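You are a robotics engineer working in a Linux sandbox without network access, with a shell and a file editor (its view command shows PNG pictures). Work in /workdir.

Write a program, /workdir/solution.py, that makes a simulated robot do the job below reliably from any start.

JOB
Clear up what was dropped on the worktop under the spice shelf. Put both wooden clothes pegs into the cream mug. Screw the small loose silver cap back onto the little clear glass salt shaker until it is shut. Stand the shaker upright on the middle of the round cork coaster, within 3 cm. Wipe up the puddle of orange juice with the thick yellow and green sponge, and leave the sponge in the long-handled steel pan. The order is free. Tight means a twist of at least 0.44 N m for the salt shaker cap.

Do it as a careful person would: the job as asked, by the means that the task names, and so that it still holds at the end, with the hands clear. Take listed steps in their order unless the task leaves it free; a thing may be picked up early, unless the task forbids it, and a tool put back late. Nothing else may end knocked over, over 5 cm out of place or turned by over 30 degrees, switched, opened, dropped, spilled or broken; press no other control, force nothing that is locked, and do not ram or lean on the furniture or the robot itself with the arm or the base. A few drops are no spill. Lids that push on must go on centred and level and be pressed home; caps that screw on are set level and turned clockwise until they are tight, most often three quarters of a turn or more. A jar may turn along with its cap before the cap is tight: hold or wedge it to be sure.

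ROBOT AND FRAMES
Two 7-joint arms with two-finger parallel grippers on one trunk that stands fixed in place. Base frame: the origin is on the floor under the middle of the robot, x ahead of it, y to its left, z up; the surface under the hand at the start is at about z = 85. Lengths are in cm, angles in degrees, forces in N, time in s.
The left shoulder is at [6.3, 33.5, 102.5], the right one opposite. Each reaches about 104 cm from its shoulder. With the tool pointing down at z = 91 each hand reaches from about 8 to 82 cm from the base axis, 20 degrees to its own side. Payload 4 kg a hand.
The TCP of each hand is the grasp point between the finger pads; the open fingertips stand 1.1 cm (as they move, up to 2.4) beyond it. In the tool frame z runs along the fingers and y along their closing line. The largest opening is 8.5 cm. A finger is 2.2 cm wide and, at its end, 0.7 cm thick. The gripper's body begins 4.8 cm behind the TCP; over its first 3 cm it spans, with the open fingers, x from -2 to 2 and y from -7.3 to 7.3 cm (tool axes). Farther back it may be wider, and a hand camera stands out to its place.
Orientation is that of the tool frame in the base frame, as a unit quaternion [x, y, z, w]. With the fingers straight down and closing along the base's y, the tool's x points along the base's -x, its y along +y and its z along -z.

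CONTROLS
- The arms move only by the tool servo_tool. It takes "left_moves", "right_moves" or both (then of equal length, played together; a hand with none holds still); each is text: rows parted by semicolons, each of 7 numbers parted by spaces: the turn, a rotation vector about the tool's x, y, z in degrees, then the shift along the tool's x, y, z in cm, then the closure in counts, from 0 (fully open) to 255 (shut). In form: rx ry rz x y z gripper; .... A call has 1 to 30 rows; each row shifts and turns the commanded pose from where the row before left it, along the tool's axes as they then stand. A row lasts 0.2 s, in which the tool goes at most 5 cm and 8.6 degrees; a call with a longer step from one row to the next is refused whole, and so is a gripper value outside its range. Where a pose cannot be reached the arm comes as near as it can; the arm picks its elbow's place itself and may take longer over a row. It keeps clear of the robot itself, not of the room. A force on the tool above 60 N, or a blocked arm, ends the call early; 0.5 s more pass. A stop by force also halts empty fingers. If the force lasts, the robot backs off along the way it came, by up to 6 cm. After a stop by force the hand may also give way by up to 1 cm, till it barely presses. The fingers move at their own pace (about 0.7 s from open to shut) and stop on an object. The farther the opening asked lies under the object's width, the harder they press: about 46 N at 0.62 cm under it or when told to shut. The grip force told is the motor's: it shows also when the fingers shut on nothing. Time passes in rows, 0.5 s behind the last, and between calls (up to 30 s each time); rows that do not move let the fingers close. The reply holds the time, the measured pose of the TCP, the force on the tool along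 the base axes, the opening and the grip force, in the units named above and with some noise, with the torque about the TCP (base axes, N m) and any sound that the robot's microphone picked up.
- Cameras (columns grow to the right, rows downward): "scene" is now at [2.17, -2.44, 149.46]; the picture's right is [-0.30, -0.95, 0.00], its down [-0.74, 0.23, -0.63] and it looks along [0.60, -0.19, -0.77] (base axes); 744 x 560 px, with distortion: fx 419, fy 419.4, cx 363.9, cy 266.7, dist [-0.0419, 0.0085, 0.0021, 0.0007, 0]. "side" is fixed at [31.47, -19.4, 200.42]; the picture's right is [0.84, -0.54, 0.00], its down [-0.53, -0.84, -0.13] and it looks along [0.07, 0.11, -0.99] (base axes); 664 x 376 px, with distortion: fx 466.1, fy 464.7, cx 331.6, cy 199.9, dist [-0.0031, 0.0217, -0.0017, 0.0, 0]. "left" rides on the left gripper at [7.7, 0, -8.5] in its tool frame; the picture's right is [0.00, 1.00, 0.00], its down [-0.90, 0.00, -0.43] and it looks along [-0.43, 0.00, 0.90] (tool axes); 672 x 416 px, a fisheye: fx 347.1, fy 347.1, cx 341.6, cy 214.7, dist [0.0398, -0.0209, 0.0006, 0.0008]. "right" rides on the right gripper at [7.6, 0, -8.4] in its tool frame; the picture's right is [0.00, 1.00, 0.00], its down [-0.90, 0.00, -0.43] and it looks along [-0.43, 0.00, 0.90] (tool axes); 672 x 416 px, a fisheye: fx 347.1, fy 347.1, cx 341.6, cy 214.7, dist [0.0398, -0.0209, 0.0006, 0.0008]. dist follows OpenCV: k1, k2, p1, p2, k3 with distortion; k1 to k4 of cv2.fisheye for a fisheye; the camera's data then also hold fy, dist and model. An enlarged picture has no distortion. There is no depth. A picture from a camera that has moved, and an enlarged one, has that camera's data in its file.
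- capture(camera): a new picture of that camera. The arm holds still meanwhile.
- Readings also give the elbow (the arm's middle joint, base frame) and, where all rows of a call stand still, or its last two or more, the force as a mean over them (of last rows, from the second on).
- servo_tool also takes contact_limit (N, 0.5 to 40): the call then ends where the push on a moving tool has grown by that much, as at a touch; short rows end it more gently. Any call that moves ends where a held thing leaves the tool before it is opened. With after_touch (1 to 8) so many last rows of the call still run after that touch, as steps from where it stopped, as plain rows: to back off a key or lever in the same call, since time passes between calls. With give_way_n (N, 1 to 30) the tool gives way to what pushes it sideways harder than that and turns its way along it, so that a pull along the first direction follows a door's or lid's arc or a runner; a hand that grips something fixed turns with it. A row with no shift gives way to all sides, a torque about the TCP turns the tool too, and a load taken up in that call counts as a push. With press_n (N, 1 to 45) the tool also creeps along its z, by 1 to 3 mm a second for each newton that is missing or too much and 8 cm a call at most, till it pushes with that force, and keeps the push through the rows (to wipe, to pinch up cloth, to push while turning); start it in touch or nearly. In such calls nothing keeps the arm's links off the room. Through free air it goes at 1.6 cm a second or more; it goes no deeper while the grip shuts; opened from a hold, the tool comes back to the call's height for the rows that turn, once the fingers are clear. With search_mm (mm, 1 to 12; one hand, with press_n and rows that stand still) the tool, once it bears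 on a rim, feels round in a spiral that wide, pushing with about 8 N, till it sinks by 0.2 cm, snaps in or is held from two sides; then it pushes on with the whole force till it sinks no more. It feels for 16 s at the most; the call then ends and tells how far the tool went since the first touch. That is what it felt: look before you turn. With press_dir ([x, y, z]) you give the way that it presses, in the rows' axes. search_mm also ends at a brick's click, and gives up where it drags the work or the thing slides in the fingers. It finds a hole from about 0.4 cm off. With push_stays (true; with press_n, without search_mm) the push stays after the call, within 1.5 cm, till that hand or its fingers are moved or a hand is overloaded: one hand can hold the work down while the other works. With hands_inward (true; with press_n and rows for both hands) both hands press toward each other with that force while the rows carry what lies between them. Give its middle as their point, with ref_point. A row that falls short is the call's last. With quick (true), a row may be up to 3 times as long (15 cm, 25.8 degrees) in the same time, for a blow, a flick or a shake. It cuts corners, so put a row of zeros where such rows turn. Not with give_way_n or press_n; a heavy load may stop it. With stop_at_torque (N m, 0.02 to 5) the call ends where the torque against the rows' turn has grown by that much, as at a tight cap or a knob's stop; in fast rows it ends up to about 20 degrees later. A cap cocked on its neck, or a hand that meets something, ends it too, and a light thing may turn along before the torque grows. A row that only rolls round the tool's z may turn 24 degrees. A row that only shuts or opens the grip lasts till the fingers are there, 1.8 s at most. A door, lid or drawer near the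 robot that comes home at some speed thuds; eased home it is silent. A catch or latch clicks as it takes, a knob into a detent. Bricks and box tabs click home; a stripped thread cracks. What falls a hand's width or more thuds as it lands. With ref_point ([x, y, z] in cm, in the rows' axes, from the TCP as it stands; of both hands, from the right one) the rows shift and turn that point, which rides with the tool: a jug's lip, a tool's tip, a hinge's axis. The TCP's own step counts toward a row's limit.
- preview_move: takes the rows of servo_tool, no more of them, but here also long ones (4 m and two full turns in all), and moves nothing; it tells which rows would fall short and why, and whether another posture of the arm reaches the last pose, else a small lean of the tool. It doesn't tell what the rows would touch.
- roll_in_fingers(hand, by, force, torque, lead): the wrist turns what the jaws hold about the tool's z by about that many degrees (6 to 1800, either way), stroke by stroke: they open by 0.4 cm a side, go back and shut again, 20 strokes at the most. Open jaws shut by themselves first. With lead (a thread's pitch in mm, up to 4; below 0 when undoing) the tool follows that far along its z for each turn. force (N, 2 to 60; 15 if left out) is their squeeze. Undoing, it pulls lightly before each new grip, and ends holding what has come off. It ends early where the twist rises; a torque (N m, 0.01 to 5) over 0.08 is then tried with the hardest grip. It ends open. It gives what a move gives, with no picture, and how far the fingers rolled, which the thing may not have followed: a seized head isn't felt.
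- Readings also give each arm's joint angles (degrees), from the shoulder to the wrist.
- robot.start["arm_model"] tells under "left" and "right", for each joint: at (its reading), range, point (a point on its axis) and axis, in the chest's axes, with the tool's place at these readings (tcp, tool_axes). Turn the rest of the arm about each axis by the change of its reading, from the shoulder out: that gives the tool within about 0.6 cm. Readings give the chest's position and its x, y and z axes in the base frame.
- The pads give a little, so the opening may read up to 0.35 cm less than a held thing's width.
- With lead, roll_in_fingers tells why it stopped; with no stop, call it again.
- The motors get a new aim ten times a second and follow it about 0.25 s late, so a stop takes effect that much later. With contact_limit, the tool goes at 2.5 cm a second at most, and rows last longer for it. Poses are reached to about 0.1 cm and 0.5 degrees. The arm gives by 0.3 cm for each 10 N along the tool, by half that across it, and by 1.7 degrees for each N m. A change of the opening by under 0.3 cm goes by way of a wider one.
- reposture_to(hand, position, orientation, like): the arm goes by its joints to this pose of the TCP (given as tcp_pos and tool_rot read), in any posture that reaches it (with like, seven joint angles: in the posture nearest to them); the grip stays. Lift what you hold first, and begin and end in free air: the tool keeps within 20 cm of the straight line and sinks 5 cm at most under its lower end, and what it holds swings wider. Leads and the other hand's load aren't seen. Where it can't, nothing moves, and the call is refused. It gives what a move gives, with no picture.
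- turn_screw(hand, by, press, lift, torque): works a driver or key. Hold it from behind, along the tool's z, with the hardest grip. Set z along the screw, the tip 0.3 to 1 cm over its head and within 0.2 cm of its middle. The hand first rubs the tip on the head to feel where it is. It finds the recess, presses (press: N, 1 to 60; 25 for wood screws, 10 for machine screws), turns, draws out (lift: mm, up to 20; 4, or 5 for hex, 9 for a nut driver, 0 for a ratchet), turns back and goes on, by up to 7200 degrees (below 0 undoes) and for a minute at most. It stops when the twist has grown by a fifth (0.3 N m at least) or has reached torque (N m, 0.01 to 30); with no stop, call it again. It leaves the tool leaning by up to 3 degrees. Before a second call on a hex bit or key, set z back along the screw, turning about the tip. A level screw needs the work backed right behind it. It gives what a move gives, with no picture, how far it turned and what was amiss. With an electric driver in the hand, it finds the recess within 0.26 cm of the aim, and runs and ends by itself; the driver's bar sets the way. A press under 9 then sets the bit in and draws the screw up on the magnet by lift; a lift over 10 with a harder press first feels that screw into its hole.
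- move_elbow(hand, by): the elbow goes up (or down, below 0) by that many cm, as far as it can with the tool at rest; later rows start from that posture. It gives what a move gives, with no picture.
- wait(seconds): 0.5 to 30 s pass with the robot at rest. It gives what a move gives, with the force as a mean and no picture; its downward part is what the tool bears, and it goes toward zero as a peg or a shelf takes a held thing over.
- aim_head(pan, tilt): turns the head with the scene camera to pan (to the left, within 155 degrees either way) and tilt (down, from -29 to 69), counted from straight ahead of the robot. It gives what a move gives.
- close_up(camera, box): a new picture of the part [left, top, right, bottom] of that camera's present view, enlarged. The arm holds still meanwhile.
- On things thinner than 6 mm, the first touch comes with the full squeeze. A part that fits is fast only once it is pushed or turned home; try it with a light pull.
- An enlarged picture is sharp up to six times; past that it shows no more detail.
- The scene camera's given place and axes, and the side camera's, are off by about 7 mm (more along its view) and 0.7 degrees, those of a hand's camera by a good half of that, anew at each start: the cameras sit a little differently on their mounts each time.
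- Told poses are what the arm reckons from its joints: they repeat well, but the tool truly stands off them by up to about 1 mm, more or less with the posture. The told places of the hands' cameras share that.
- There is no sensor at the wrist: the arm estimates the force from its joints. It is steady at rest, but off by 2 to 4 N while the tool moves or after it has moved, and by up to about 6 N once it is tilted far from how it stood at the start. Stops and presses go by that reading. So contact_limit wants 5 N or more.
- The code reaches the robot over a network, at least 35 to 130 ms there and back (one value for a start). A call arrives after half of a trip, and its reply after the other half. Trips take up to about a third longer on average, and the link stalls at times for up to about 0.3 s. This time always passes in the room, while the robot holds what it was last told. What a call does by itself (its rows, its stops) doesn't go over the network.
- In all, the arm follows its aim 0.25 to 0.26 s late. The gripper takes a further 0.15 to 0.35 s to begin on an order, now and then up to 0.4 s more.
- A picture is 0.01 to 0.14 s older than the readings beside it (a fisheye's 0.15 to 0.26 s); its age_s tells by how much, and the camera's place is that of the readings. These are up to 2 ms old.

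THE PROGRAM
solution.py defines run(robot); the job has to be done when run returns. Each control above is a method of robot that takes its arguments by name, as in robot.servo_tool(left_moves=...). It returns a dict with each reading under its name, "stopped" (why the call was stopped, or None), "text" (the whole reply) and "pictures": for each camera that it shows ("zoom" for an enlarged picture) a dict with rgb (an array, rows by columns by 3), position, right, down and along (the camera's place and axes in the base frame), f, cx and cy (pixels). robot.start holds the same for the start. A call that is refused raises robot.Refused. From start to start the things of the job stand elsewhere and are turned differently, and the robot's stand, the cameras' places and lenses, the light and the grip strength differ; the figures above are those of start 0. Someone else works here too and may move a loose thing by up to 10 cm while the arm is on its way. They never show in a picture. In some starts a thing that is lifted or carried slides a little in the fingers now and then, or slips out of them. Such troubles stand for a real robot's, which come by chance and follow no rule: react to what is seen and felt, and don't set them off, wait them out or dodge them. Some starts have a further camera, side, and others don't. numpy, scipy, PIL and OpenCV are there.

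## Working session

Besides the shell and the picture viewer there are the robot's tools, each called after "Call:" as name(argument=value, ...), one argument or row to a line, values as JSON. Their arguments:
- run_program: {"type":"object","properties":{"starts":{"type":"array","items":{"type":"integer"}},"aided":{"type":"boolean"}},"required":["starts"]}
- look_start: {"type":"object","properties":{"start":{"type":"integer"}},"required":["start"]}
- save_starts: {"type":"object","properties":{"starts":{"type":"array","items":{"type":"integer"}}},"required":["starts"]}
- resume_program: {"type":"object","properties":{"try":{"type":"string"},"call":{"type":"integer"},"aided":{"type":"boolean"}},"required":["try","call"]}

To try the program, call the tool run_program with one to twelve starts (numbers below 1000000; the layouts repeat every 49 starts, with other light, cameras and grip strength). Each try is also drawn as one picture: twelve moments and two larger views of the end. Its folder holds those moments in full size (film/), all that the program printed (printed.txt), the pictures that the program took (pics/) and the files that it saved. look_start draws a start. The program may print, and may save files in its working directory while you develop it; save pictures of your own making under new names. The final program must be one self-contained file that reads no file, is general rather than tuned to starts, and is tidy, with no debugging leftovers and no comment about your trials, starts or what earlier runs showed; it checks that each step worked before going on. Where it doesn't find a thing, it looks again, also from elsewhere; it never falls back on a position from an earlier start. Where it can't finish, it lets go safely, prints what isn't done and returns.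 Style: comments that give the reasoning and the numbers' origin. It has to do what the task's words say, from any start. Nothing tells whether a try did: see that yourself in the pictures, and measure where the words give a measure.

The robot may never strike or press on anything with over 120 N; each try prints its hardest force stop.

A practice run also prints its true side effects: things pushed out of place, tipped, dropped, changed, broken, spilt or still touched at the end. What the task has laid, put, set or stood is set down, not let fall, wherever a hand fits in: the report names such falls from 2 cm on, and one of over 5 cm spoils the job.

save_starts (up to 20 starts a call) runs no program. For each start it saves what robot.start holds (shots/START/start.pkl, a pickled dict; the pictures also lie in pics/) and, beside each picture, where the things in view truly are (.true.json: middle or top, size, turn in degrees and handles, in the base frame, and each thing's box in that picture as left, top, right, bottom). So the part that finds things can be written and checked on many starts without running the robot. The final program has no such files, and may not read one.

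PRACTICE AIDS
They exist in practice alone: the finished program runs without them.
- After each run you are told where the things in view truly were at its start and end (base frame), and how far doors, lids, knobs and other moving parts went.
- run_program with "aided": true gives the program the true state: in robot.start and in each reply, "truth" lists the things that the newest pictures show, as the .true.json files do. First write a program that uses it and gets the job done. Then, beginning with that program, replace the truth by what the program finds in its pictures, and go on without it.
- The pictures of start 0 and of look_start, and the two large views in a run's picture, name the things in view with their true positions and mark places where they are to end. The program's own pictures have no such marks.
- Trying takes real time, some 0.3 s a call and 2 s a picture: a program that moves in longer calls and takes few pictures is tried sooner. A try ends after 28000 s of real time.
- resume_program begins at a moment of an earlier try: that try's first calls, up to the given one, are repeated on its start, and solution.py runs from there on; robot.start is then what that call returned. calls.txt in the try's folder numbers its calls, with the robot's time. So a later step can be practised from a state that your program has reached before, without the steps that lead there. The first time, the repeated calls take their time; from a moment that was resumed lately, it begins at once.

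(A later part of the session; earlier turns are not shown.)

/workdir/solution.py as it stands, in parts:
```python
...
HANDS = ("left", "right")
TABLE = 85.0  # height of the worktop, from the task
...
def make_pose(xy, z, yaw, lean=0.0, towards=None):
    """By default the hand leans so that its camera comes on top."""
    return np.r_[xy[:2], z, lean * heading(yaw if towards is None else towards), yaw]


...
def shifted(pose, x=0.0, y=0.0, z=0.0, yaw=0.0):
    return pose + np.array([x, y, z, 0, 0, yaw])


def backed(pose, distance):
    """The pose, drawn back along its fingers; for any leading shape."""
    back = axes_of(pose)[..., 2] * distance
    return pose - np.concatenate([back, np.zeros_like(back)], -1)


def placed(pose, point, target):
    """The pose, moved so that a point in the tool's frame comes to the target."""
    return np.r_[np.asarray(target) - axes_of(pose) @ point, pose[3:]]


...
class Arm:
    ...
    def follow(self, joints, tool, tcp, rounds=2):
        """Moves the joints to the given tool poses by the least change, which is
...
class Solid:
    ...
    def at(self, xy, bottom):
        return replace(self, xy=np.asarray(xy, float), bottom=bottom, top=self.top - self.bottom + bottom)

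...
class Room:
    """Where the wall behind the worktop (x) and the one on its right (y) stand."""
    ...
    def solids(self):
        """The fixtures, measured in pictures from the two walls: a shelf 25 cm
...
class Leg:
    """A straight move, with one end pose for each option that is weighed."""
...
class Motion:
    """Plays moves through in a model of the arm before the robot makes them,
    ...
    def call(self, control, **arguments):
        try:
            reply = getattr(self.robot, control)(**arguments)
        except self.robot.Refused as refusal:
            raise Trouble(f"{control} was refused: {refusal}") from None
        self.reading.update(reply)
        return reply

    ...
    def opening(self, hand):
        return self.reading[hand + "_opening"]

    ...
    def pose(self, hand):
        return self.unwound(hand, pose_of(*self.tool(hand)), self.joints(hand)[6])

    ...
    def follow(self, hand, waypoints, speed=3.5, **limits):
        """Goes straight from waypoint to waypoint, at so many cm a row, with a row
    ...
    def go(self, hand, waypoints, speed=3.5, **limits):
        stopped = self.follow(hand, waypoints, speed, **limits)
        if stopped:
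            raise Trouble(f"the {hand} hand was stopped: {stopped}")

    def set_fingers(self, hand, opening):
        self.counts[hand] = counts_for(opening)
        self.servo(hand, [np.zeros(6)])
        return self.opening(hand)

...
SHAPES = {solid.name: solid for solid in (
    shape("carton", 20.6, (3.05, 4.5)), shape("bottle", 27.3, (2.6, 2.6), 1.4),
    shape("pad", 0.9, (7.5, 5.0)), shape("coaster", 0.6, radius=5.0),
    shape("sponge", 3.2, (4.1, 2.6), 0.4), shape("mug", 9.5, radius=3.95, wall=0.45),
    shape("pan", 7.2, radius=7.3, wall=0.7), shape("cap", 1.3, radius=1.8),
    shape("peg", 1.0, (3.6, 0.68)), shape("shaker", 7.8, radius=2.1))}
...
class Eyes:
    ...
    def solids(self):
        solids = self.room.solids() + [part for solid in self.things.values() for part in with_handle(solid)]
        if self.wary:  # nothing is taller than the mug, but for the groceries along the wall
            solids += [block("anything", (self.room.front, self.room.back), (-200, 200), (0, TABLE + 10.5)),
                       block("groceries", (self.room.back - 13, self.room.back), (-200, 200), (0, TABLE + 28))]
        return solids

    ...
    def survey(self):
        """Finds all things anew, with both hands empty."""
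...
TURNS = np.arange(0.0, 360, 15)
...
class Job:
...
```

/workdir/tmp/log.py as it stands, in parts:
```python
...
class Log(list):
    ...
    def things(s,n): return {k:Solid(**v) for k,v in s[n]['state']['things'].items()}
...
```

Call:
run_program(
  starts=[16,26],
  aided=true,
)

```text
start 16: the program ran to its end; ended at 443 s after 267 calls; force stops 0; side effects: sponge was laid on the spill, not wiped over it; picture: runs/032_start16/film.png
truly, at the start (base frame, cm): clothes peg middle [51.2, 2.6, 85.5], turned 71.0 degrees; mug middle [66.4, 13.6, 89.7], turned 159.0 degrees; clothes peg middle [72.6, -16.6, 85.5], turned -148.0 degrees; salt shaker middle [60.4, -22.4, 88.9], turned -81.0 degrees; coaster top [39.2, -19.1, 85.6], turned 49.0 degrees; sponge middle [52.0, -17.0, 86.6]; milk pan middle [70.9, -44.1, 89.9], turned -21.0 degrees; salt shaker cap middle [44.0, 1.6, 85.7], turned -90.0 degrees; scouring pad middle [42.0, 14.6, 85.5], turned -2.0 degrees; coaster middle [39.2, -19.1, 85.3], turned 49.0 degrees; clothes peg leg middle [50.9, 3.5, 85.5], turned to -0.0 degrees (shut 0.0, open 11.0); spice jar middle [73.7, -21.0, 137.2], turned -90.0 degrees; spice jar middle [74.7, -30.0, 137.2], turned -50.0 degrees; jar lid middle [73.7, -21.0, 141.4], turned -90.0 degrees; jar lid middle [74.7, -30.0, 141.4], turned -50.0 degrees; spice bottle middle [75.9, -9.5, 139.0], turned -65.0 degrees
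truly, at the end (base frame, cm): clothes peg middle [51.2, 2.6, 85.5], turned 71.0 degrees; mug middle [66.4, 13.6, 89.7], turned 159.0 degrees; clothes peg middle [72.6, -16.6, 85.5], turned -148.0 degrees; salt shaker middle [58.2, -21.3, 88.9], turned 84.0 degrees; coaster top [39.2, -19.1, 85.6], turned 49.0 degrees; sponge middle [50.3, -16.2, 86.6]; milk pan middle [70.9, -44.1, 89.9], turned -21.0 degrees; coaster middle [39.2, -19.1, 85.3], turned 49.0 degrees; clothes peg leg middle [72.3, -17.5, 85.5], turned to -0.0 degrees (shut 0.0, open 11.0); clothes peg leg middle [50.9, 3.5, 85.5], turned to -0.0 degrees (shut 0.0, open 11.0); salt shaker cap middle [44.0, 1.6, 85.7], turned -90.0 degrees; sink unit cupboard drawer middle [52.4, -24.2, 72.8], slid to 0.0 (shut 0.0, open 47.5); long life milk carton middle [82.5, -22.4, 95.1], turned -90.0 degrees; lid middle [82.5, -22.4, 105.1], turned -90.0 degrees; tap spout middle [75.0, 56.3, 112.2], turned to 0.0 degrees (shut 0.0, open 60.0); scouring pad middle [42.0, 14.6, 85.5], turned -2.0 degrees
truly, parts that move: clothes peg leg turns from 0 (shut) to 11 (open) degrees: -0 at the start, -0 to -0 on the way, -0 at the end; tap spout turns from 0 (shut) to 60 (open) degrees: 0 at the start, 0 to 0 on the way, 0 at the end; sink unit cupboard drawer slides from 0 (shut) to 475 (open) mm: 0 at the start, 0 to 0 on the way, 0 at the end; clothes peg leg turns from 0 (shut) to 11 (open) degrees: -0 at the start, -0 to -0 on the way, -0 at the end; clothes peg leg turns from 0 (shut) to 11 (open) degrees: -0 at the start, -0 to -0 on the way, -0 at the end
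right h 4.6 lean 40 asked 0 F 42 [3.72 3.72 3.72 3.72] touch at -0.00 yaw -30
right h 3.6 lean 40 asked 0 F 42 [3.88 3.88 3.88 3.84] touch at 0.26 yaw -30
right h 3.0 lean 40 asked 0 F 42 [3.96 3.96 3.96 3.96] touch at 0.05 yaw -30
right h 3.0 lean 20 asked 0 F 42 [3.96 3.96 3.96 3.96] touch at -0.04 yaw -45
right h 3.3 lean 60 asked 0 F 41 [3.88 3.8  3.8  3.8 ] touch at 0.63 yaw -30
right h 4.6 lean 40 asked 3.4 F 12 [3.72 3.72 3.72 3.72] touch at -0.00 yaw -30
right h 3.0 lean 40 asked 3.5 F 25 [3.96 3.96 3.96 3.96] touch at 0.02 yaw -30
right h 4.6 lean 40 asked 0 F 42 [3.72 3.72 3.72 3.72] touch at -0.01 yaw -30
right h 3.6 lean 40 asked 0 F 41 [3.88 3.88 3.88 3.88] touch at -0.00 yaw -30
right h 3.0 lean 40 asked 0 F 42 [3.96 3.96 3.96 3.96] touch at -0.03 yaw -30
right h 3.0 lean 20 asked 0 F 42 [3.96 3.96 3.96 3.92] touch at 0.11 yaw -45
right h 3.3 lean 60 asked 0 F 41 [3.92 3.92 3.92 3.92] touch at -0.01 yaw -30
right h 4.6 lean 40 asked 3.4 F 16 [3.72 3.72 3.72 3.72] touch at -0.03 yaw -30
right h 3.0 lean 40 asked 3.5 F 24 [3.92 3.92 3.48 3.48] touch at 1.09 yaw -30
The shaker is 3 cm from where it was.
right h 4.6 lean 40 asked 0 F 42 [3.76 3.76 3.76 3.76] touch at -0.04 yaw -30
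right h 3.6 lean 40 asked 0 F 41 [3.92 3.92 3.92 3.92] touch at -0.07 yaw -45
right h 3.0 lean 40 asked 0 F 41 [4. 4. 4. 4.] touch at -0.03 yaw -45
right h 3.0 lean 20 asked 0 F 41 [3.96 3.96 3.96 3.96] touch at 0.02 yaw -45
right h 3.3 lean 60 asked 0 F 42 [3.92 3.92 3.92 3.92] touch at 0.05 yaw -30
right h 4.6 lean 40 asked 3.4 F 16 [3.72 3.72 3.72 3.72] touch at 0.02 yaw -30
right h 3.0 lean 40 asked 3.5 F 24 [3.96 3.92 3.92 3.84] touch at 0.62 yaw -45

start 26: the program ran to its end; ended at 465 s after 265 calls; force stops 0; side effects: sponge was laid on the spill, not wiped over it; picture: runs/032_start26/film.png
truly, at the start (base frame, cm): clothes peg middle [47.7, 5.5, 85.5], turned -105.0 degrees; mug middle [53.8, 17.6, 89.7], turned -159.0 degrees; clothes peg middle [57.6, -18.6, 85.5], turned -91.0 degrees; salt shaker middle [57.6, -9.2, 88.9], turned -154.0 degrees; coaster top [40.8, -27.1, 85.6], turned -160.0 degrees; sponge middle [35.4, -12.1, 86.6]; milk pan middle [72.8, -43.3, 89.9], turned -129.0 degrees; coaster middle [40.8, -27.1, 85.3], turned -160.0 degrees; salt shaker cap middle [39.0, 7.7, 85.7], turned -90.0 degrees; scouring pad middle [37.0, 20.7, 85.5], turned -2.0 degrees; clothes peg leg middle [48.1, 4.7, 85.5], turned to -0.0 degrees (shut 0.0, open 11.0); clothes peg leg middle [58.2, -19.3, 85.5], turned to -0.0 degrees (shut 0.0, open 11.0); spice jar middle [68.7, -16.0, 137.2], turned -90.0 degrees; spice jar middle [69.7, -25.0, 137.2], turned -50.0 degrees; jar lid middle [68.7, -16.0, 141.4], turned -90.0 degrees; jar lid middle [69.7, -25.0, 141.4], turned -50.0 degrees
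truly, at the end (base frame, cm): clothes peg middle [47.7, 5.5, 85.5], turned -105.0 degrees; mug middle [53.8, 17.6, 89.7], turned -159.0 degrees; clothes peg middle [57.6, -18.6, 85.5], turned -91.0 degrees; salt shaker middle [57.7, -8.6, 88.9], turned -164.0 degrees; coaster top [40.8, -27.1, 85.6], turned -160.0 degrees; sponge middle [35.4, -12.1, 86.6]; milk pan middle [72.8, -43.3, 89.9], turned -129.0 degrees; clothes peg leg middle [58.2, -19.3, 85.5], turned to -0.0 degrees (shut 0.0, open 11.0); long life milk carton middle [77.5, -16.3, 95.1], turned -90.0 degrees; coaster middle [40.8, -27.1, 85.3], turned -160.0 degrees; clothes peg leg middle [48.1, 4.7, 85.5], turned to -0.0 degrees (shut 0.0, open 11.0); lid middle [77.5, -16.3, 105.1], turned -90.0 degrees; sink unit cupboard drawer middle [47.4, -19.2, 72.8], slid to 0.0 (shut 0.0, open 47.5); salt shaker cap middle [39.0, 7.7, 85.7], turned -90.0 degrees; tap spout middle [70.0, 61.3, 112.2], turned to 0.0 degrees (shut 0.0, open 60.0); scouring pad middle [37.0, 20.7, 85.5], turned -2.0 degrees
truly, parts that move: clothes peg leg turns from 0 (shut) to 11 (open) degrees: -0 at the start, -0 to -0 on the way, -0 at the end; clothes peg leg turns from 0 (shut) to 11 (open) degrees: -0 at the start, -0 to -0 on the way, -0 at the end; tap spout turns from 0 (shut) to 60 (open) degrees: 0 at the start, 0 to 0 on the way, 0 at the end; clothes peg leg turns from 0 (shut) to 11 (open) degrees: -0 at the start, -0 to -0 on the way, -0 at the end; tap lever turns from 0 (shut) to 40 (open) degrees: 0 at the start, 0 to 0 on the way, 0 at the end; sink unit cupboard drawer slides from 0 (shut) to 475 (open) mm: 0 at the start, 0 to 0 on the way, 0 at the end
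right h 4.6 lean 40 asked 0 F 44 [3.72 3.72 3.72 3.72] touch at -0.00 yaw 60
right h 3.6 lean 40 asked 0 F 44 [3.88 3.88 3.88 3.8 ] touch at 0.45 yaw 60
right h 3.0 lean 40 asked 0 F 45 [3.95 3.95 3.95 3.91] touch at 0.24 yaw 60
right h 3.0 lean 20 asked 0 F 45 [3.91 3.91 3.91 3.91] touch at -0.03 yaw 60
right h 3.3 lean 60 asked 0 F 45 [3.95 3.95 3.65 3.65] touch at 1.55 yaw 75
right h 4.6 lean 40 asked 3.4 F 13 [3.72 3.72 3.72 3.72] touch at -0.06 yaw 75
right h 3.0 lean 40 asked 3.5 F 22 [3.99 3.99 3.99 3.99] touch at -0.05 yaw 75
right h 4.6 lean 40 asked 0 F 45 [3.72 3.72 3.5  3.5 ] touch at 1.61 yaw 75
right h 3.6 lean 40 asked 0 F 44 [3.88 3.88 3.88 3.88] touch at 0.01 yaw 75
right h 3.0 lean 40 asked 0 F 45 [3.95 3.95 3.95 3.95] touch at 0.05 yaw 75
right h 3.0 lean 20 asked 0 F 44 [3.95 3.95 3.95 3.95] touch at -0.03 yaw 60
right h 3.3 lean 60 asked 0 F 45 [3.88 3.88 3.72 3.72] touch at 1.55 yaw 75
right h 4.6 lean 40 asked 3.4 F 13 [3.72 3.72 3.72 3.72] touch at 0.01 yaw 75
right h 3.0 lean 40 asked 3.5 F 19 [3.95 3.95 3.95 3.95] touch at 0.28 yaw 75
right h 4.6 lean 40 asked 0 F 45 [3.69 3.69 3.69 3.69] touch at -0.02 yaw 75
right h 3.6 lean 40 asked 0 F 45 [3.8 3.8 3.8 3.8] touch at 0.04 yaw 75
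right h 3.0 lean 40 asked 0 F 45 [3.91 3.91 3.91 3.91] touch at 0.02 yaw 75
right h 3.0 lean 20 asked 0 F 45 [3.95 3.95 3.95 3.95] touch at -0.03 yaw 60
right h 3.3 lean 60 asked 0 F 45 [3.91 3.91 3.91 3.91] touch at -0.04 yaw 75
right h 4.6 lean 40 asked 3.4 F 9 [3.65 3.65 3.65 3.65] touch at -0.03 yaw 75
right h 3.0 lean 40 asked 3.5 F 17 [3.91 3.91 3.91 3.91] touch at -0.02 yaw 75
```

```bash
cd /workdir/tmp; export OMP_NUM_THREADS=1; python3 t6.py peg,sponge,cap 031_start16 031_start26 030_start2 031_start10 031_start9 031_start25 2>&1 | cut -c1-300
```

```text
031_start16 60 peg l L45 F42 w1.32 in[ 1.2 -0.3  4.2]: 1.32 [ 1.3 -0.2  4.5] 1.32 [ 1.3 -0.2  4.6]
031_start16 82 peg r L30 F42 w1.32 in[ 1.6 -0.4  4.1]: 1.32 [ 1.6 -0.2  4.2] 1.32 [ 1.6 -0.2  4.2]
031_start16 105 sponge r L15 F6 w4.08 in[-0.2  0.1  2.4]: 4.04 [-0.2 -0.1  3. ] [-0.2 -0.   3. ] 4.04 4.08 4.04 [-0.2 -0.1  3. ] 4.04 [-0.2 -0.1  3. ] [-0.2 -0.1  2.9] 4.04 [-0.2 -0.   3. ]
031_start26 70 peg r L45 F44 w1.33 in[ 1.2 -0.1  4.3]: 1.33 [ 1.3 -0.3  4.5] 1.33 [ 1.3 -0.3  4.5]
031_start26 94 peg r L30 F45 w1.33 in[ 1.8 -0.3  3.8]: 1.33 [ 1.8 -0.2  3.8] 1.33 [ 1.8 -0.3  3.8]
031_start26 116 sponge r L28 F5 w4.03 in[-0.6 -0.1  2.4]: 3.99 [-0.7  0.1  2.9] 3.99 4.03 3.99 [-0.6  0.1  2.9] 3.99 [-0.7  0.2  3. ] 3.99 [-0.6  0.1  3. ]
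030_start2 329 peg l L30 F41 w0.84 in[1.8 0.3 3.7]: 0.84 [1.8 0.3 3.8] 0.84 [1.8 0.2 3.7]
030_start2 349 peg l L30 F40 w1.32 in[ 1.8 -0.3  3.8]: 1.32 [ 1.9 -0.2  3.8] [ 1.9 -0.3  3.8] 1.32 [ 1.9 -0.2  3.8]
030_start2 370 sponge r L30 F5 w4.08 in[ 0.5 -0.1  2.2]: 4.00 [0.7 0.1 2.8] [0.6 0.  2.9] 4.00 4.05 4.08 4.00 [0.6 0.1 2.8] [0.5 0.1 2.8] 4.00 [0.5 0.1 2.9] 4.00 [0.6 0.1 2.8] [0.5 0.1 2.8]
030_start2 456 cap r L0 F40 w3.65 in[-0.   0.   1.8]: 3.65 3.59 [ 0.  -0.1  1.8]t0 3.59 [ 0.  -0.   1.8]t0 3.59
031_start10 58 peg r L45 F34 w0.84 in[1.  0.1 4.1]: 0.84 [1.  0.2 4.1] 0.84 0.75 [1.2 0.2 4.3]
031_start10 182 sponge r L15 F5 w4.03 in[-0.3 -0.1  2.4]: 4.00 [-0.4 -0.1  3. ] 4.00 4.03 4.00 [-0.4 -0.   2.9] 4.00 [-0.3  0.   3. ] 4.00 [-0.3 -0.   3. ]
031_start10 217 cap r L0 F34 w3.60 in[-0.1 -0.   1.8]: 3.60 [-0.   0.   1.9]t0 [-0.1  0.1  1.9]t0 3.60 [-0.1  0.   1.9]t0 3.60
031_start10 357 peg l L30 F33 w0.99 in[ 0.8 -0.3  3.2]: 0.99 [ 0.9 -0.   3.3] 0.99 [0.9 0.  3.2]
031_start9 104 peg l L15 F44 w1.32 in[ 2.3 -0.3  3.1]: 1.32 [ 2.3 -0.2  3.2] 1.32 [ 2.3 -0.3  3.2]
031_start9 126 cap r L0 F43 w3.60 in[-0.1 -0.   2. ]: 3.60 [-0.1 -0.1  1.9]t0 3.60 [ 0. -0.  2.]t0 [-0.1  0.   2. ]t0 3.60 [ 0. -0.  2.]t0 3.60
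031_start9 259 peg l L15 F44 w1.32 in[ 2.4 -0.3  3. ]: 1.32 [ 2.4 -0.3  3. ] 1.32 [ 2.4 -0.2  2.9]
031_start9 279 sponge r L15 F5 w4.04 in[-0.2  0.1  2.4]: 3.96 [-0.2  0.1  3. ] 3.96 4.00 4.04 4.08 3.96 [-0.3 -0.   3. ] [-0.2 -0.   3. ] [-0.2 -0.   3.1] 3.96 [-0.3 -0.   2.9] 3.96 [-0.3  0.1  3. ]
031_start25 61 peg l L45 F43 w1.33 in[ 1.2 -0.1  4.2]: 1.33 [ 1.2 -0.3  4.3] [ 1.2 -0.4  4.3] 1.33 [ 1.3 -0.2  4.3] [ 1.3 -0.3  4.3]
031_start25 142 peg l L45 F43 w1.33 in[ 1.3 -0.2  4.3]: 1.33 [ 1.3 -0.3  4.4] 1.33 [ 1.4 -0.3  4.4] 1.33 [ 1.3 -0.3  4.3] 1.33 [ 1.4 -0.3  4.3]
031_start25 172 sponge r L28 F5 w4.05 in[-0.7  0.   2.1]: 4.01 [-0.8 -0.   2.6] 4.01 4.05 4.08 4.01 [-0.7  0.1  2.6] [-0.7 -0.   2.6] 4.01 [-0.7 -0.   2.7] 4.01 [-0.7  0.   2.6]
031_start25 210 cap r L0 F43 w3.60 in[-0.   0.1  1.8]: 3.60 [-0.1  0.1  1.5]t0 [-0.  -0.   1.5]t0 3.60 [-0.   0.   1.6]t1 3.60
031_start25 334 peg l L45 F43 w0.88 in[ 1.  -0.1  4. ]: 0.88 [ 1.  -0.2  4.1] 0.88 [ 1.1 -0.2  4.1]
```

```bash
cd /workdir; cat > dev/exp_shaker.py <<'E'

def run(robot):
    np.set_printoptions(precision=2, suppress=True, linewidth=200)
    job = Job(robot); E, M, H = job.eyes, job.motion, job.hands
    E.survey(); shaker = E.things["shaker"]
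    hand = None; res = {}
    for rep in range(16):
      for height, lean, asked in ((3.0, 40, 0), (3.0, 40, 3.6)):
        poses = np.array([placed(make_pose(shaker.xy, 0, yaw, lean), [0, 0, 0.8], np.r_[shaker.xy, TABLE + height]) for yaw in TURNS])
        legs = [Leg(shifted(backed(poses, 7.0), z=2.0), 6.6), Leg(poses, 6.6, touching=("shaker", "worktop")), Leg(shifted(poses, z=4, x=-3), 4.5, None, ("worktop",), ("shaker",))]
        plans = [p for p in (M.plan(h, legs) for h in ([hand] if hand else HANDS)) if p]
        if not plans:
            print("no plan", height, lean); continue
        plan = min(plans, key=lambda p: p.cost); hand = plan.hand
        M.set_fingers(hand, 6.6); M.go(hand, plan.route); P = plan.poses[1]
        M.follow(hand, P, 1.0)
        o = [M.set_fingers(hand, asked)]; F = M.reading[hand + "_gripper_force"]
        for q in ([shifted(P, z=4)], [shifted(P, z=4, x=-3), shifted(P, z=4)] * 7, [shifted(P, z=4, x=-3), shifted(P, z=4)] * 7):
            st = M.follow(hand, np.array(q), 3.0 if len(q) > 1 else 1.0); o.append(M.opening(hand))
            if st: print("stop", st, M.reading["text"][-200:])
        M.follow(hand, shifted(P, z=-0.3), 0.5, contact_limit=7)
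        slid = M.pose(hand)[2] - P[2]
        res.setdefault((height, lean, asked), []).append("%.1f" % slid + ("(%.2f)" % o[-1] if slid > 0.25 or o[-1] < 3.7 else ""))
        M.set_fingers(hand, 6.6); M.follow(hand, plan.poses[0], 2.0)
        if o[-1] < 3.7:
            t = [t for t in M.call("capture", camera=hand)["truth"] if t["name"] == "salt shaker"]
            print(rep, asked, "F %.0f" % F, o, t)
            if not t or t[0].get("tilt", 0) > 20:
                print(res); return
            shaker = E.things["shaker"] = shaker.at(t[0]["centre"][:2], TABLE)
    for k, v in res.items(): print(k, " ".join(v))
E
cat src/[0-9]*.py dev/exp_shaker.py > solution.py
```

```text
(no output)
```

Call:
run_program(
  starts=[16,26,4,9],
  aided=true,
)

```text
start 16: the program ran to its end; ended at 924 s after 375 calls; force stops 0; side effects: sponge was laid on the spill, not wiped over it; picture: runs/033_start16/film.png
truly, at the start (base frame, cm): clothes peg middle [51.2, 2.6, 85.5], turned 71.0 degrees; mug middle [66.4, 13.6, 89.7], turned 159.0 degrees; clothes peg middle [72.6, -16.6, 85.5], turned -148.0 degrees; salt shaker middle [60.4, -22.4, 88.9], turned -81.0 degrees; coaster top [39.2, -19.1, 85.6], turned 49.0 degrees; sponge middle [52.0, -17.0, 86.6]; milk pan middle [70.9, -44.1, 89.9], turned -21.0 degrees; salt shaker cap middle [44.0, 1.6, 85.7], turned -90.0 degrees; scouring pad middle [42.0, 14.6, 85.5], turned -2.0 degrees; coaster middle [39.2, -19.1, 85.3], turned 49.0 degrees; clothes peg leg middle [50.9, 3.5, 85.5], turned to -0.0 degrees (shut 0.0, open 11.0); spice jar middle [73.7, -21.0, 137.2], turned -90.0 degrees; spice jar middle [74.7, -30.0, 137.2], turned -50.0 degrees; jar lid middle [73.7, -21.0,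 141.4], turned -90.0 degrees; jar lid middle [74.7, -30.0, 141.4], turned -50.0 degrees; spice bottle middle [75.9, -9.5, 139.0], turned -65.0 degrees
truly, at the end (base frame, cm): clothes peg middle [51.2, 2.6, 85.5], turned 71.0 degrees; mug middle [66.4, 13.6, 89.7], turned 159.0 degrees; clothes peg middle [72.6, -16.6, 85.5], turned -148.0 degrees; salt shaker middle [61.5, -22.4, 88.9], turned -68.0 degrees; coaster top [39.2, -19.1, 85.6], turned 49.0 degrees; sponge middle [51.7, -16.8, 86.6]; milk pan middle [70.9, -44.1, 89.9], turned -21.0 degrees; coaster middle [39.2, -19.1, 85.3], turned 49.0 degrees; clothes peg leg middle [72.3, -17.5, 85.5], turned to -0.0 degrees (shut 0.0, open 11.0); sink unit cupboard drawer middle [52.4, -24.2, 72.8], slid to 0.0 (shut 0.0, open 47.5); clothes peg leg middle [50.9, 3.5, 85.5], turned to -0.0 degrees (shut 0.0, open 11.0); salt shaker cap middle [44.0, 1.6, 85.7], turned -90.0 degrees; long life milk carton middle [82.5, -22.4, 95.1], turned -90.0 degrees; lid middle [82.5, -22.4, 105.1], turned -90.0 degrees; tap spout middle [75.0, 56.3, 112.2], turned to 0.0 degrees (shut 0.0, open 60.0); scouring pad middle [42.0, 14.6, 85.5], turned -2.0 degrees
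truly, parts that move: clothes peg leg turns from 0 (shut) to 11 (open) degrees: -0 at the start, -0 to -0 on the way, -0 at the end; tap spout turns from 0 (shut) to 60 (open) degrees: 0 at the start, 0 to 0 on the way, 0 at the end; sink unit cupboard drawer slides from 0 (shut) to 475 (open) mm: 0 at the start, 0 to 0 on the way, 0 at the end; clothes peg leg turns from 0 (shut) to 11 (open) degrees: -0 at the start, -0 to -0 on the way, -0 at the end; clothes peg leg turns from 0 (shut) to 11 (open) degrees: -0 at the start, -0 to -0 on the way, -0 at the end
5 0 F 41 [3.96, 3.56, 3.48, 3.48] [{'name': 'salt shaker', 'centre': [60.3, -22.5, 88.9], 'size': [4.2, 4.2, 7.8], 'yaw': -86.0, 'tilt': 0, 'foot_top_z': [85.0, 92.8]}]
10 0 F 41 [3.96, 3.32, 3.32, 3.32] [{'name': 'salt shaker', 'centre': [60.1, -22.3, 88.9], 'size': [4.2, 4.2, 7.8], 'yaw': -75.0, 'tilt': 0, 'foot_top_z': [85.0, 92.8]}]
11 0 F 42 [4.0, 3.69, 3.69, 3.69] [{'name': 'salt shaker', 'centre': [60.1, -22.2, 88.9], 'size': [4.2, 4.2, 7.8], 'yaw': -69.0, 'tilt': 0, 'foot_top_z': [85.0, 92.8]}]
(3.0, 40, 0) 0.0 0.9(3.80) 0.0 -0.0 -0.1 3.2(3.48) -0.0 0.4(3.88) 0.0 0.2 4.1(3.32) 1.9(3.69) 0.4(3.92) 0.0 -0.0 -0.0
(3.0, 40, 3.6) 0.1 -0.0 0.0 -0.1 0.3(3.92) 0.5(3.88) 0.5(3.88) 0.1 0.0 -0.0 0.2 0.5(3.88) 0.3(3.92) 0.0 0.0 0.5(3.76)

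start 26: the program ran to its end; ended at 427 s after 183 calls; force stops 0; side effects: salt shaker tipped; sponge was laid on the spill, not wiped over it; salt shaker was let fall 3 cm into its place; picture: runs/033_start26/film.png
truly, at the start (base frame, cm): clothes peg middle [47.7, 5.5, 85.5], turned -105.0 degrees; mug middle [53.8, 17.6, 89.7], turned -159.0 degrees; clothes peg middle [57.6, -18.6, 85.5], turned -91.0 degrees; salt shaker middle [57.6, -9.2, 88.9], turned -154.0 degrees; coaster top [40.8, -27.1, 85.6], turned -160.0 degrees; sponge middle [35.4, -12.1, 86.6]; milk pan middle [72.8, -43.3, 89.9], turned -129.0 degrees; coaster middle [40.8, -27.1, 85.3], turned -160.0 degrees; salt shaker cap middle [39.0, 7.7, 85.7], turned -90.0 degrees; scouring pad middle [37.0, 20.7, 85.5], turned -2.0 degrees; clothes peg leg middle [48.1, 4.7, 85.5], turned to -0.0 degrees (shut 0.0, open 11.0); clothes peg leg middle [58.2, -19.3, 85.5], turned to -0.0 degrees (shut 0.0, open 11.0); spice jar middle [68.7, -16.0, 137.2], turned -90.0 degrees; spice jar middle [69.7, -25.0, 137.2], turned -50.0 degrees; jar lid middle [68.7, -16.0, 141.4], turned -90.0 degrees; jar lid middle [69.7, -25.0, 141.4], turned -50.0 degrees
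truly, at the end (base frame, cm): clothes peg middle [47.7, 5.5, 85.5], turned -105.0 degrees; mug middle [53.8, 17.6, 89.7], turned -159.0 degrees; clothes peg middle [57.8, -19.2, 85.5], turned -91.0 degrees; salt shaker middle [54.5, -14.7, 86.8], turned 142.0 degrees; coaster top [40.8, -27.1, 85.6], turned -160.0 degrees; sponge middle [35.4, -12.1, 86.6]; milk pan middle [72.8, -43.3, 89.9], turned -129.0 degrees; clothes peg leg middle [58.4, -20.0, 85.5], turned to -0.0 degrees (shut 0.0, open 11.0); clothes peg leg middle [48.1, 4.7, 85.5], turned to -0.0 degrees (shut 0.0, open 11.0); coaster middle [40.8, -27.1, 85.3], turned -160.0 degrees; long life milk carton middle [77.5, -16.3, 95.1], turned -90.0 degrees; lid middle [77.5, -16.3, 105.1], turned -90.0 degrees; sink unit cupboard drawer middle [47.4, -19.2, 72.8], slid to 0.0 (shut 0.0, open 47.5); salt shaker cap middle [39.0, 7.7, 85.7], turned -90.0 degrees; tap spout middle [70.0, 61.3, 112.2], turned to 0.0 degrees (shut 0.0, open 60.0); scouring pad middle [37.0, 20.7, 85.5], turned -2.0 degrees
truly, parts that move: clothes peg leg turns from 0 (shut) to 11 (open) degrees: -0 at the start, -0 to -0 on the way, -0 at the end; clothes peg leg turns from 0 (shut) to 11 (open) degrees: -0 at the start, -0 to -0 on the way, -0 at the end; tap spout turns from 0 (shut) to 60 (open) degrees: 0 at the start, 0 to 0 on the way, 0 at the end; clothes peg leg turns from 0 (shut) to 11 (open) degrees: -0 at the start, -0 to -0 on the way, -0 at the end; tap lever turns from 0 (shut) to 40 (open) degrees: 0 at the start, 0 to 0 on the way, 0 at the end; sink unit cupboard drawer slides from 0 (shut) to 475 (open) mm: 0 at the start, 0 to 0 on the way, 0 at the end; clothes peg leg turns from 0 (shut) to 11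 (open) degrees: -0 at the start, -0 to -0 on the way, -0 at the end
stop stopped in row 1 (right hand): the held thing left the tool; the commanded pose is now the measured one t axes: [[1.0, 0.0, 0.0001], [0.0, 1.0, 0.0], [-0.0001, 0.0, 1.0]]
head pan, tilt: [-10.5, 55.3]
stopped in row 1 (right hand): the held thing left the tool; the commanded pose is now the measured one
6 0 F 45 [3.88, 0.0, 0.0, 0.0] [{'name': 'salt shaker', 'centre': [54.5, -14.7, 86.8], 'size': [4.2, 4.2, 7.8], 'yaw': 142.0, 'tilt': 95, 'foot_top_z': [83.6, 90.0]}]
{(3.0, 40, 0): ['0.7(3.84)', '0.0', '0.3(3.91)', '0.4(3.88)', '0.4(3.84)', '-0.0', '-0.0(0.00)'], (3.0, 40, 3.6): ['-0.0', '0.1', '0.0', '-0.1', '0.4(3.80)', '0.0']}

start 4: the program ran to its end; ended at 941 s after 363 calls; force stops 0; side effects: sponge was laid on the spill, not wiped over it; picture: runs/033_start4/film.png
truly, at the start (base frame, cm): clothes peg middle [57.8, 7.6, 85.5], turned -80.0 degrees; mug middle [52.5, 21.6, 89.7], turned 158.0 degrees; clothes peg middle [54.0, 4.2, 85.5], turned -107.0 degrees; salt shaker middle [46.3, 10.2, 88.9], turned -128.0 degrees; coaster top [32.6, -28.7, 85.6], turned 12.0 degrees; sponge middle [52.2, -19.6, 86.6]; milk pan middle [74.8, -42.6, 89.9], turned -11.0 degrees; salt shaker cap middle [37.6, 10.0, 85.7], turned -90.0 degrees; scouring pad middle [35.6, 23.0, 85.5], turned -2.0 degrees; coaster middle [32.6, -28.7, 85.3], turned 12.0 degrees; clothes peg leg middle [54.4, 3.3, 85.5], turned to -0.0 degrees (shut 0.0, open 11.0); clothes peg leg middle [58.5, 7.1, 85.5], turned to -0.0 degrees (shut 0.0, open 11.0); spice jar middle [73.7, -16.0, 137.2], turned -90.0 degrees; jar lid middle [73.7, -16.0, 141.4], turned -90.0 degrees; spice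 jar middle [74.7, -25.0, 137.2], turned -50.0 degrees
truly, at the end (base frame, cm): clothes peg middle [57.8, 7.6, 85.5], turned -80.0 degrees; mug middle [52.5, 21.6, 89.7], turned 158.0 degrees; clothes peg middle [54.0, 4.2, 85.5], turned -107.0 degrees; salt shaker middle [46.7, 10.3, 88.9], turned -120.0 degrees; coaster top [32.6, -28.7, 85.6], turned 12.0 degrees; sponge middle [52.2, -19.6, 86.6]; milk pan middle [74.8, -42.6, 89.9], turned -11.0 degrees; salt shaker cap middle [37.6, 10.0, 85.7], turned -90.0 degrees; clothes peg leg middle [54.4, 3.3, 85.5], turned to -0.0 degrees (shut 0.0, open 11.0); scouring pad middle [35.6, 23.0, 85.5], turned -2.0 degrees; clothes peg leg middle [58.5, 7.1, 85.5], turned to -0.0 degrees (shut 0.0, open 11.0); coaster middle [32.6, -28.7, 85.3], turned 12.0 degrees; sink unit cupboard drawer middle [52.4, -19.2, 72.8], slid to 0.0 (shut 0.0, open 47.5); long life milk carton middle [76.1, -14.0, 95.1], turned -90.0 degrees; sunflower oil bottle middle [82.5, 15.0, 98.6], turned -90.0 degrees; lid middle [76.1, -14.0, 105.1], turned -90.0 degrees
truly, parts that move: clothes peg leg turns from 0 (shut) to 11 (open) degrees: -0 at the start, -0 to -0 on the way, -0 at the end; clothes peg leg turns from 0 (shut) to 11 (open) degrees: -0 at the start, -0 to -0 on the way, -0 at the end; tap spout turns from 0 (shut) to 60 (open) degrees: 0 at the start, 0 to 0 on the way, 0 at the end; sink unit cupboard drawer slides from 0 (shut) to 475 (open) mm: 0 at the start, 0 to 0 on the way, 0 at the end
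(3.0, 40, 0) -0.0 0.1 -0.0 0.0 -0.1 0.1 0.0 -0.0 0.0 -0.0 0.0 0.0 -0.1 0.0 -0.0 -0.1
(3.0, 40, 3.6) 0.0 0.1 -0.0 0.1 -0.0 0.0 0.0 -0.1 0.1 0.0 -0.0 0.0 -0.1 0.0 0.1 -0.1

start 9: the program ran to its end; ended at 929 s after 364 calls; force stops 0; side effects: sponge was laid on the spill, not wiped over it; picture: runs/033_start9/film.png
truly, at the start (base frame, cm): clothes peg middle [31.8, -0.5, 85.5], turned -80.0 degrees; mug middle [56.3, 24.5, 89.7], turned 7.0 degrees; clothes peg middle [34.3, -8.8, 85.5], turned -118.0 degrees; salt shaker middle [41.3, -6.0, 88.9], turned -23.0 degrees; coaster top [30.8, -44.2, 85.6], turned 70.0 degrees; sponge middle [37.6, -22.5, 86.6]; milk pan middle [63.0, -33.9, 89.9], turned -80.0 degrees; salt shaker cap middle [39.0, 1.6, 85.7], turned -90.0 degrees; scouring pad middle [37.0, 14.6, 85.5], turned -2.0 degrees; clothes peg leg middle [32.5, -1.1, 85.5], turned to -0.0 degrees (shut 0.0, open 11.0); clothes peg leg middle [34.5, -9.7, 85.5], turned to -0.0 degrees (shut 0.0, open 11.0); coaster middle [30.8, -44.2, 85.3], turned 70.0 degrees; lid middle [77.5, -22.4, 105.1], turned -90.0 degrees; spice bottle middle [69.7, 13.0, 139.0], turned -92.0 degrees; spice bottle middle [70.9, 5.5, 139.0], turned -83.0 degrees; spice bottle middle [69.7, -2.0, 139.0], turned -74.0 degrees
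truly, at the end (base frame, cm): clothes peg middle [31.8, -0.5, 85.5], turned -80.0 degrees; mug middle [56.3, 24.5, 89.7], turned 7.0 degrees; clothes peg middle [34.3, -8.8, 85.5], turned -118.0 degrees; salt shaker middle [41.4, -4.4, 88.9], turned -11.0 degrees; coaster top [30.8, -44.2, 85.6], turned 70.0 degrees; sponge middle [37.6, -22.5, 86.6]; milk pan middle [63.0, -33.9, 89.9], turned -80.0 degrees; salt shaker cap middle [39.0, 1.6, 85.7], turned -90.0 degrees; clothes peg leg middle [32.5, -1.1, 85.5], turned to -0.0 degrees (shut 0.0, open 11.0); clothes peg leg middle [34.5, -9.7, 85.5], turned to -0.0 degrees (shut 0.0, open 11.0); scouring pad middle [37.0, 14.6, 85.5], turned -2.0 degrees; tap spout middle [70.0, 56.3, 112.2], turned to 0.0 degrees (shut 0.0, open 60.0); sink unit cupboard drawer middle [47.4, -24.2, 72.8], slid to 0.0 (shut 0.0, open 47.5); sunflower oil bottle middle [77.5, 10.0, 98.6], turned -90.0 degrees; spice bottle middle [69.7, 28.0, 139.0], turned -110.0 degrees; tap lever middle [77.8, 50.3, 92.2], turned to 0.0 degrees (shut 0.0, open 40.0)
truly, parts that move: clothes peg leg turns from 0 (shut) to 11 (open) degrees: -0 at the start, -0 to -0 on the way, -0 at the end; clothes peg leg turns from 0 (shut) to 11 (open) degrees: -0 at the start, -0 to -0 on the way, -0 at the end; tap spout turns from 0 (shut) to 60 (open) degrees: 0 at the start, 0 to 0 on the way, 0 at the end; tap lever turns from 0 (shut) to 40 (open) degrees: 0 at the start, 0 to 0 on the way, 0 at the end; clothes peg leg turns from 0 (shut) to 11 (open) degrees: -0 at the start, -0 to -0 on the way, -0 at the end; sink unit cupboard drawer slides from 0 (shut) to 475 (open) mm: 0 at the start, 0 to 0 on the way, 0 at the end
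12 3.6 F 3 [3.67, 3.67, 3.67, 3.67] [{'name': 'salt shaker', 'centre': [41.3, -4.6, 88.9], 'size': [4.2, 4.2, 7.8], 'yaw': -18.0, 'tilt': 0, 'foot_top_z': [85.0, 92.8]}]
(3.0, 40, 0) 0.1 0.8(3.84) -0.0 0.4(3.89) 0.0 0.1 0.2 0.4(3.89) 0.2 0.2 -0.0 0.0 -0.1 0.1 -0.0 0.1
(3.0, 40, 3.6) 0.1 0.1 0.4(3.89) 0.2 -0.0 0.1 -0.0 0.0 0.0 -0.0 -0.0 -0.1 -0.1(3.67) 0.0 1.1(3.76) 0.0
```

```bash
cd /workdir; cat > dev/exp_shaker2.py <<'E'

def run(robot):
    np.set_printoptions(precision=2, suppress=True, linewidth=200)
    M = Motion(robot); res = {}
    T = {t["name"]: t for t in M.call("capture", camera="scene")["truth"] if "centre" in t}
    room = Room(85.0, -59.75)
    shaker = replace(SHAPES["shaker"], top=TABLE + 8.2).at(T["salt shaker"]["centre"][:2], TABLE)
    sponge = SHAPES["sponge"].at(T["sponge"]["centre"][:2], TABLE)
    M.solids = lambda: room.solids() + [shaker, replace(sponge, half=(0, 0), radius=5)]
    hand = "left"
    for rep in range(20):
      for height, lean in ((4.6, 40), (4.6, 60), (5.4, 40), (4.6, 20)):
        poses = np.array([placed(make_pose(shaker.xy, 0, yaw, lean), [0, 0, 0.8], np.r_[shaker.xy, TABLE + height]) for yaw in (-45, -30)])
        legs = [Leg(shifted(backed(poses, 7.0), z=2.0), 6.6), Leg(poses, 6.6, touching=("shaker", "worktop"))]
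        plan = M.plan(hand, legs)
        if not plan:
            print("no plan", height, lean); continue
        M.set_fingers(hand, 6.6); M.go(hand, plan.route); P = plan.poses[1]
        M.follow(hand, P, 1.0)
        o = [M.set_fingers(hand, 0)]
        for q in ([shifted(P, z=4)], [shifted(P, z=4, x=-3), shifted(P, z=4)] * 3):
            st = M.follow(hand, np.array(q), 3.0 if len(q) > 1 else 1.0); o.append(M.opening(hand))
        M.follow(hand, shifted(P, z=-0.3), 0.5, contact_limit=7)
        slid = M.pose(hand)[2] - P[2]
        res.setdefault((height, lean), []).append("%.1f" % slid + ("(%.2f>%.2f)" % (o[0], o[-1]) if slid > 0.25 or o[-1] < 3.5 else ""))
        M.set_fingers(hand, 6.6); M.follow(hand, plan.poses[0], 2.0)
        if slid > 0.8 or o[-1] < 3.5:
            t = [t for t in M.call("capture", camera=hand)["truth"] if t["name"] == "salt shaker"]
            if not t or t[0].get("tilt", 0) > 20:
                print(res); return
            shaker = shaker.at(t[0]["centre"][:2], TABLE)
    for k, v in res.items(): print(k, " ".join(v))
E
cat src/[0-9]*.py dev/exp_shaker2.py > solution.py; sed -n 190,196p runs/031_start9/calls.txt | cut -c1-120
```

```text
190 366.9 s servo_tool
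191 372.2 s servo_tool
192 374.4 s reposture_to
193 374.5 s capture
194 381.6 s servo_tool
195 385.6 s servo_tool
196 385.7 s capture
```

Call:
resume_program(
  try="031_start9",
  call=192,
  aided=true,
)

```text
start 9: the program ran to its end; ended at 664 s after 146 calls; force stops 0; side effects: salt shaker tipped; sponge was laid on the spill, not wiped over it; picture: runs/034_start9/film.png
truly, at the start (base frame, cm): clothes peg middle [31.8, -0.5, 85.5], turned -80.0 degrees; mug middle [56.3, 24.5, 89.7], turned 7.0 degrees; clothes peg middle [34.3, -8.8, 85.5], turned -118.0 degrees; salt shaker middle [41.3, -6.0, 88.9], turned -23.0 degrees; coaster top [30.8, -44.2, 85.6], turned 70.0 degrees; sponge middle [37.6, -22.5, 86.6]; milk pan middle [63.0, -33.9, 89.9], turned -80.0 degrees; salt shaker cap middle [39.0, 1.6, 85.7], turned -90.0 degrees; scouring pad middle [37.0, 14.6, 85.5], turned -2.0 degrees; clothes peg leg middle [32.5, -1.1, 85.5], turned to -0.0 degrees (shut 0.0, open 11.0); clothes peg leg middle [34.5, -9.7, 85.5], turned to -0.0 degrees (shut 0.0, open 11.0); coaster middle [30.8, -44.2, 85.3], turned 70.0 degrees; lid middle [77.5, -22.4, 105.1], turned -90.0 degrees; spice bottle middle [69.7, 13.0, 139.0], turned -92.0 degrees; spice bottle middle [70.9, 5.5, 139.0], turned -83.0 degrees; spice bottle middle [69.7, -2.0, 139.0], turned -74.0 degrees
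truly, at the end (base frame, cm): clothes peg middle [55.0, 24.9, 88.9], turned 40.0 degrees; mug middle [56.3, 24.5, 89.7], turned 7.0 degrees; clothes peg middle [34.3, -8.8, 85.5], turned -118.0 degrees; salt shaker middle [44.9, -10.8, 87.0], turned -155.0 degrees; coaster top [30.8, -44.2, 85.6], turned 70.0 degrees; sponge middle [37.6, -22.5, 86.6]; milk pan middle [63.0, -33.9, 89.9], turned -80.0 degrees; clothes peg leg middle [34.5, -9.7, 85.5], turned to -0.0 degrees (shut 0.0, open 11.0); salt shaker cap middle [48.3, -12.1, 86.8], turned -97.0 degrees; scouring pad middle [37.0, 14.6, 85.5], turned -2.0 degrees; coaster middle [30.8, -44.2, 85.3], turned 70.0 degrees; sink unit cupboard drawer middle [47.4, -24.2, 72.8], slid to 0.0 (shut 0.0, open 47.5); clothes peg leg middle [55.0, 25.7, 89.5], turned to -0.0 degrees (shut 0.0, open 11.0); lid middle [77.5, -22.4, 105.1], turned -90.0 degrees; sunflower oil bottle middle [77.5, 10.0, 98.6], turned -90.0 degrees; long life milk carton middle [77.5, -22.4, 95.1], turned -90.0 degrees
truly, parts that move: clothes peg leg turns from 0 (shut) to 11 (open) degrees: -0 at the start, -0 to -0 on the way, -0 at the end; clothes peg leg turns from 0 (shut) to 11 (open) degrees: -0 at the start, -0 to -0 on the way, -0 at the end; tap spout turns from 0 (shut) to 60 (open) degrees: 0 at the start, 0 to 0 on the way, 0 at the end; tap lever turns from 0 (shut) to 40 (open) degrees: 0 at the start, 0 to 0 on the way, 0 at the end; clothes peg leg turns from 0 (shut) to 11 (open) degrees: -0 at the start, -0 to -0 on the way, -0 at the end; sink unit cupboard drawer slides from 0 (shut) to 475 (open) mm: 0 at the start, 0 to 0 on the way, 0 at the end; clothes peg leg turns from 0 (shut) to 11 (open) degrees: -0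 at the start, -0 to -0 on the way, -0 at the end; clothes peg leg turns from 0 (shut) to 11 (open) degrees: -0 at the start, -0 to -0 on the way, -0 at the end
no plan 4.6 60
no plan 4.6 60
no plan 4.6 60
no plan 4.6 60
no plan 4.6 60
{(4.6, 40): ['0.1', '0.1', '-0.0', '0.0', '0.1', '-0.4(3.67>0.00)'], (5.4, 40): ['0.0', '0.0', '0.1', '0.1', '0.1'], (4.6, 20): ['-0.0', '0.0', '-0.0', '0.0', '0.1']}
```

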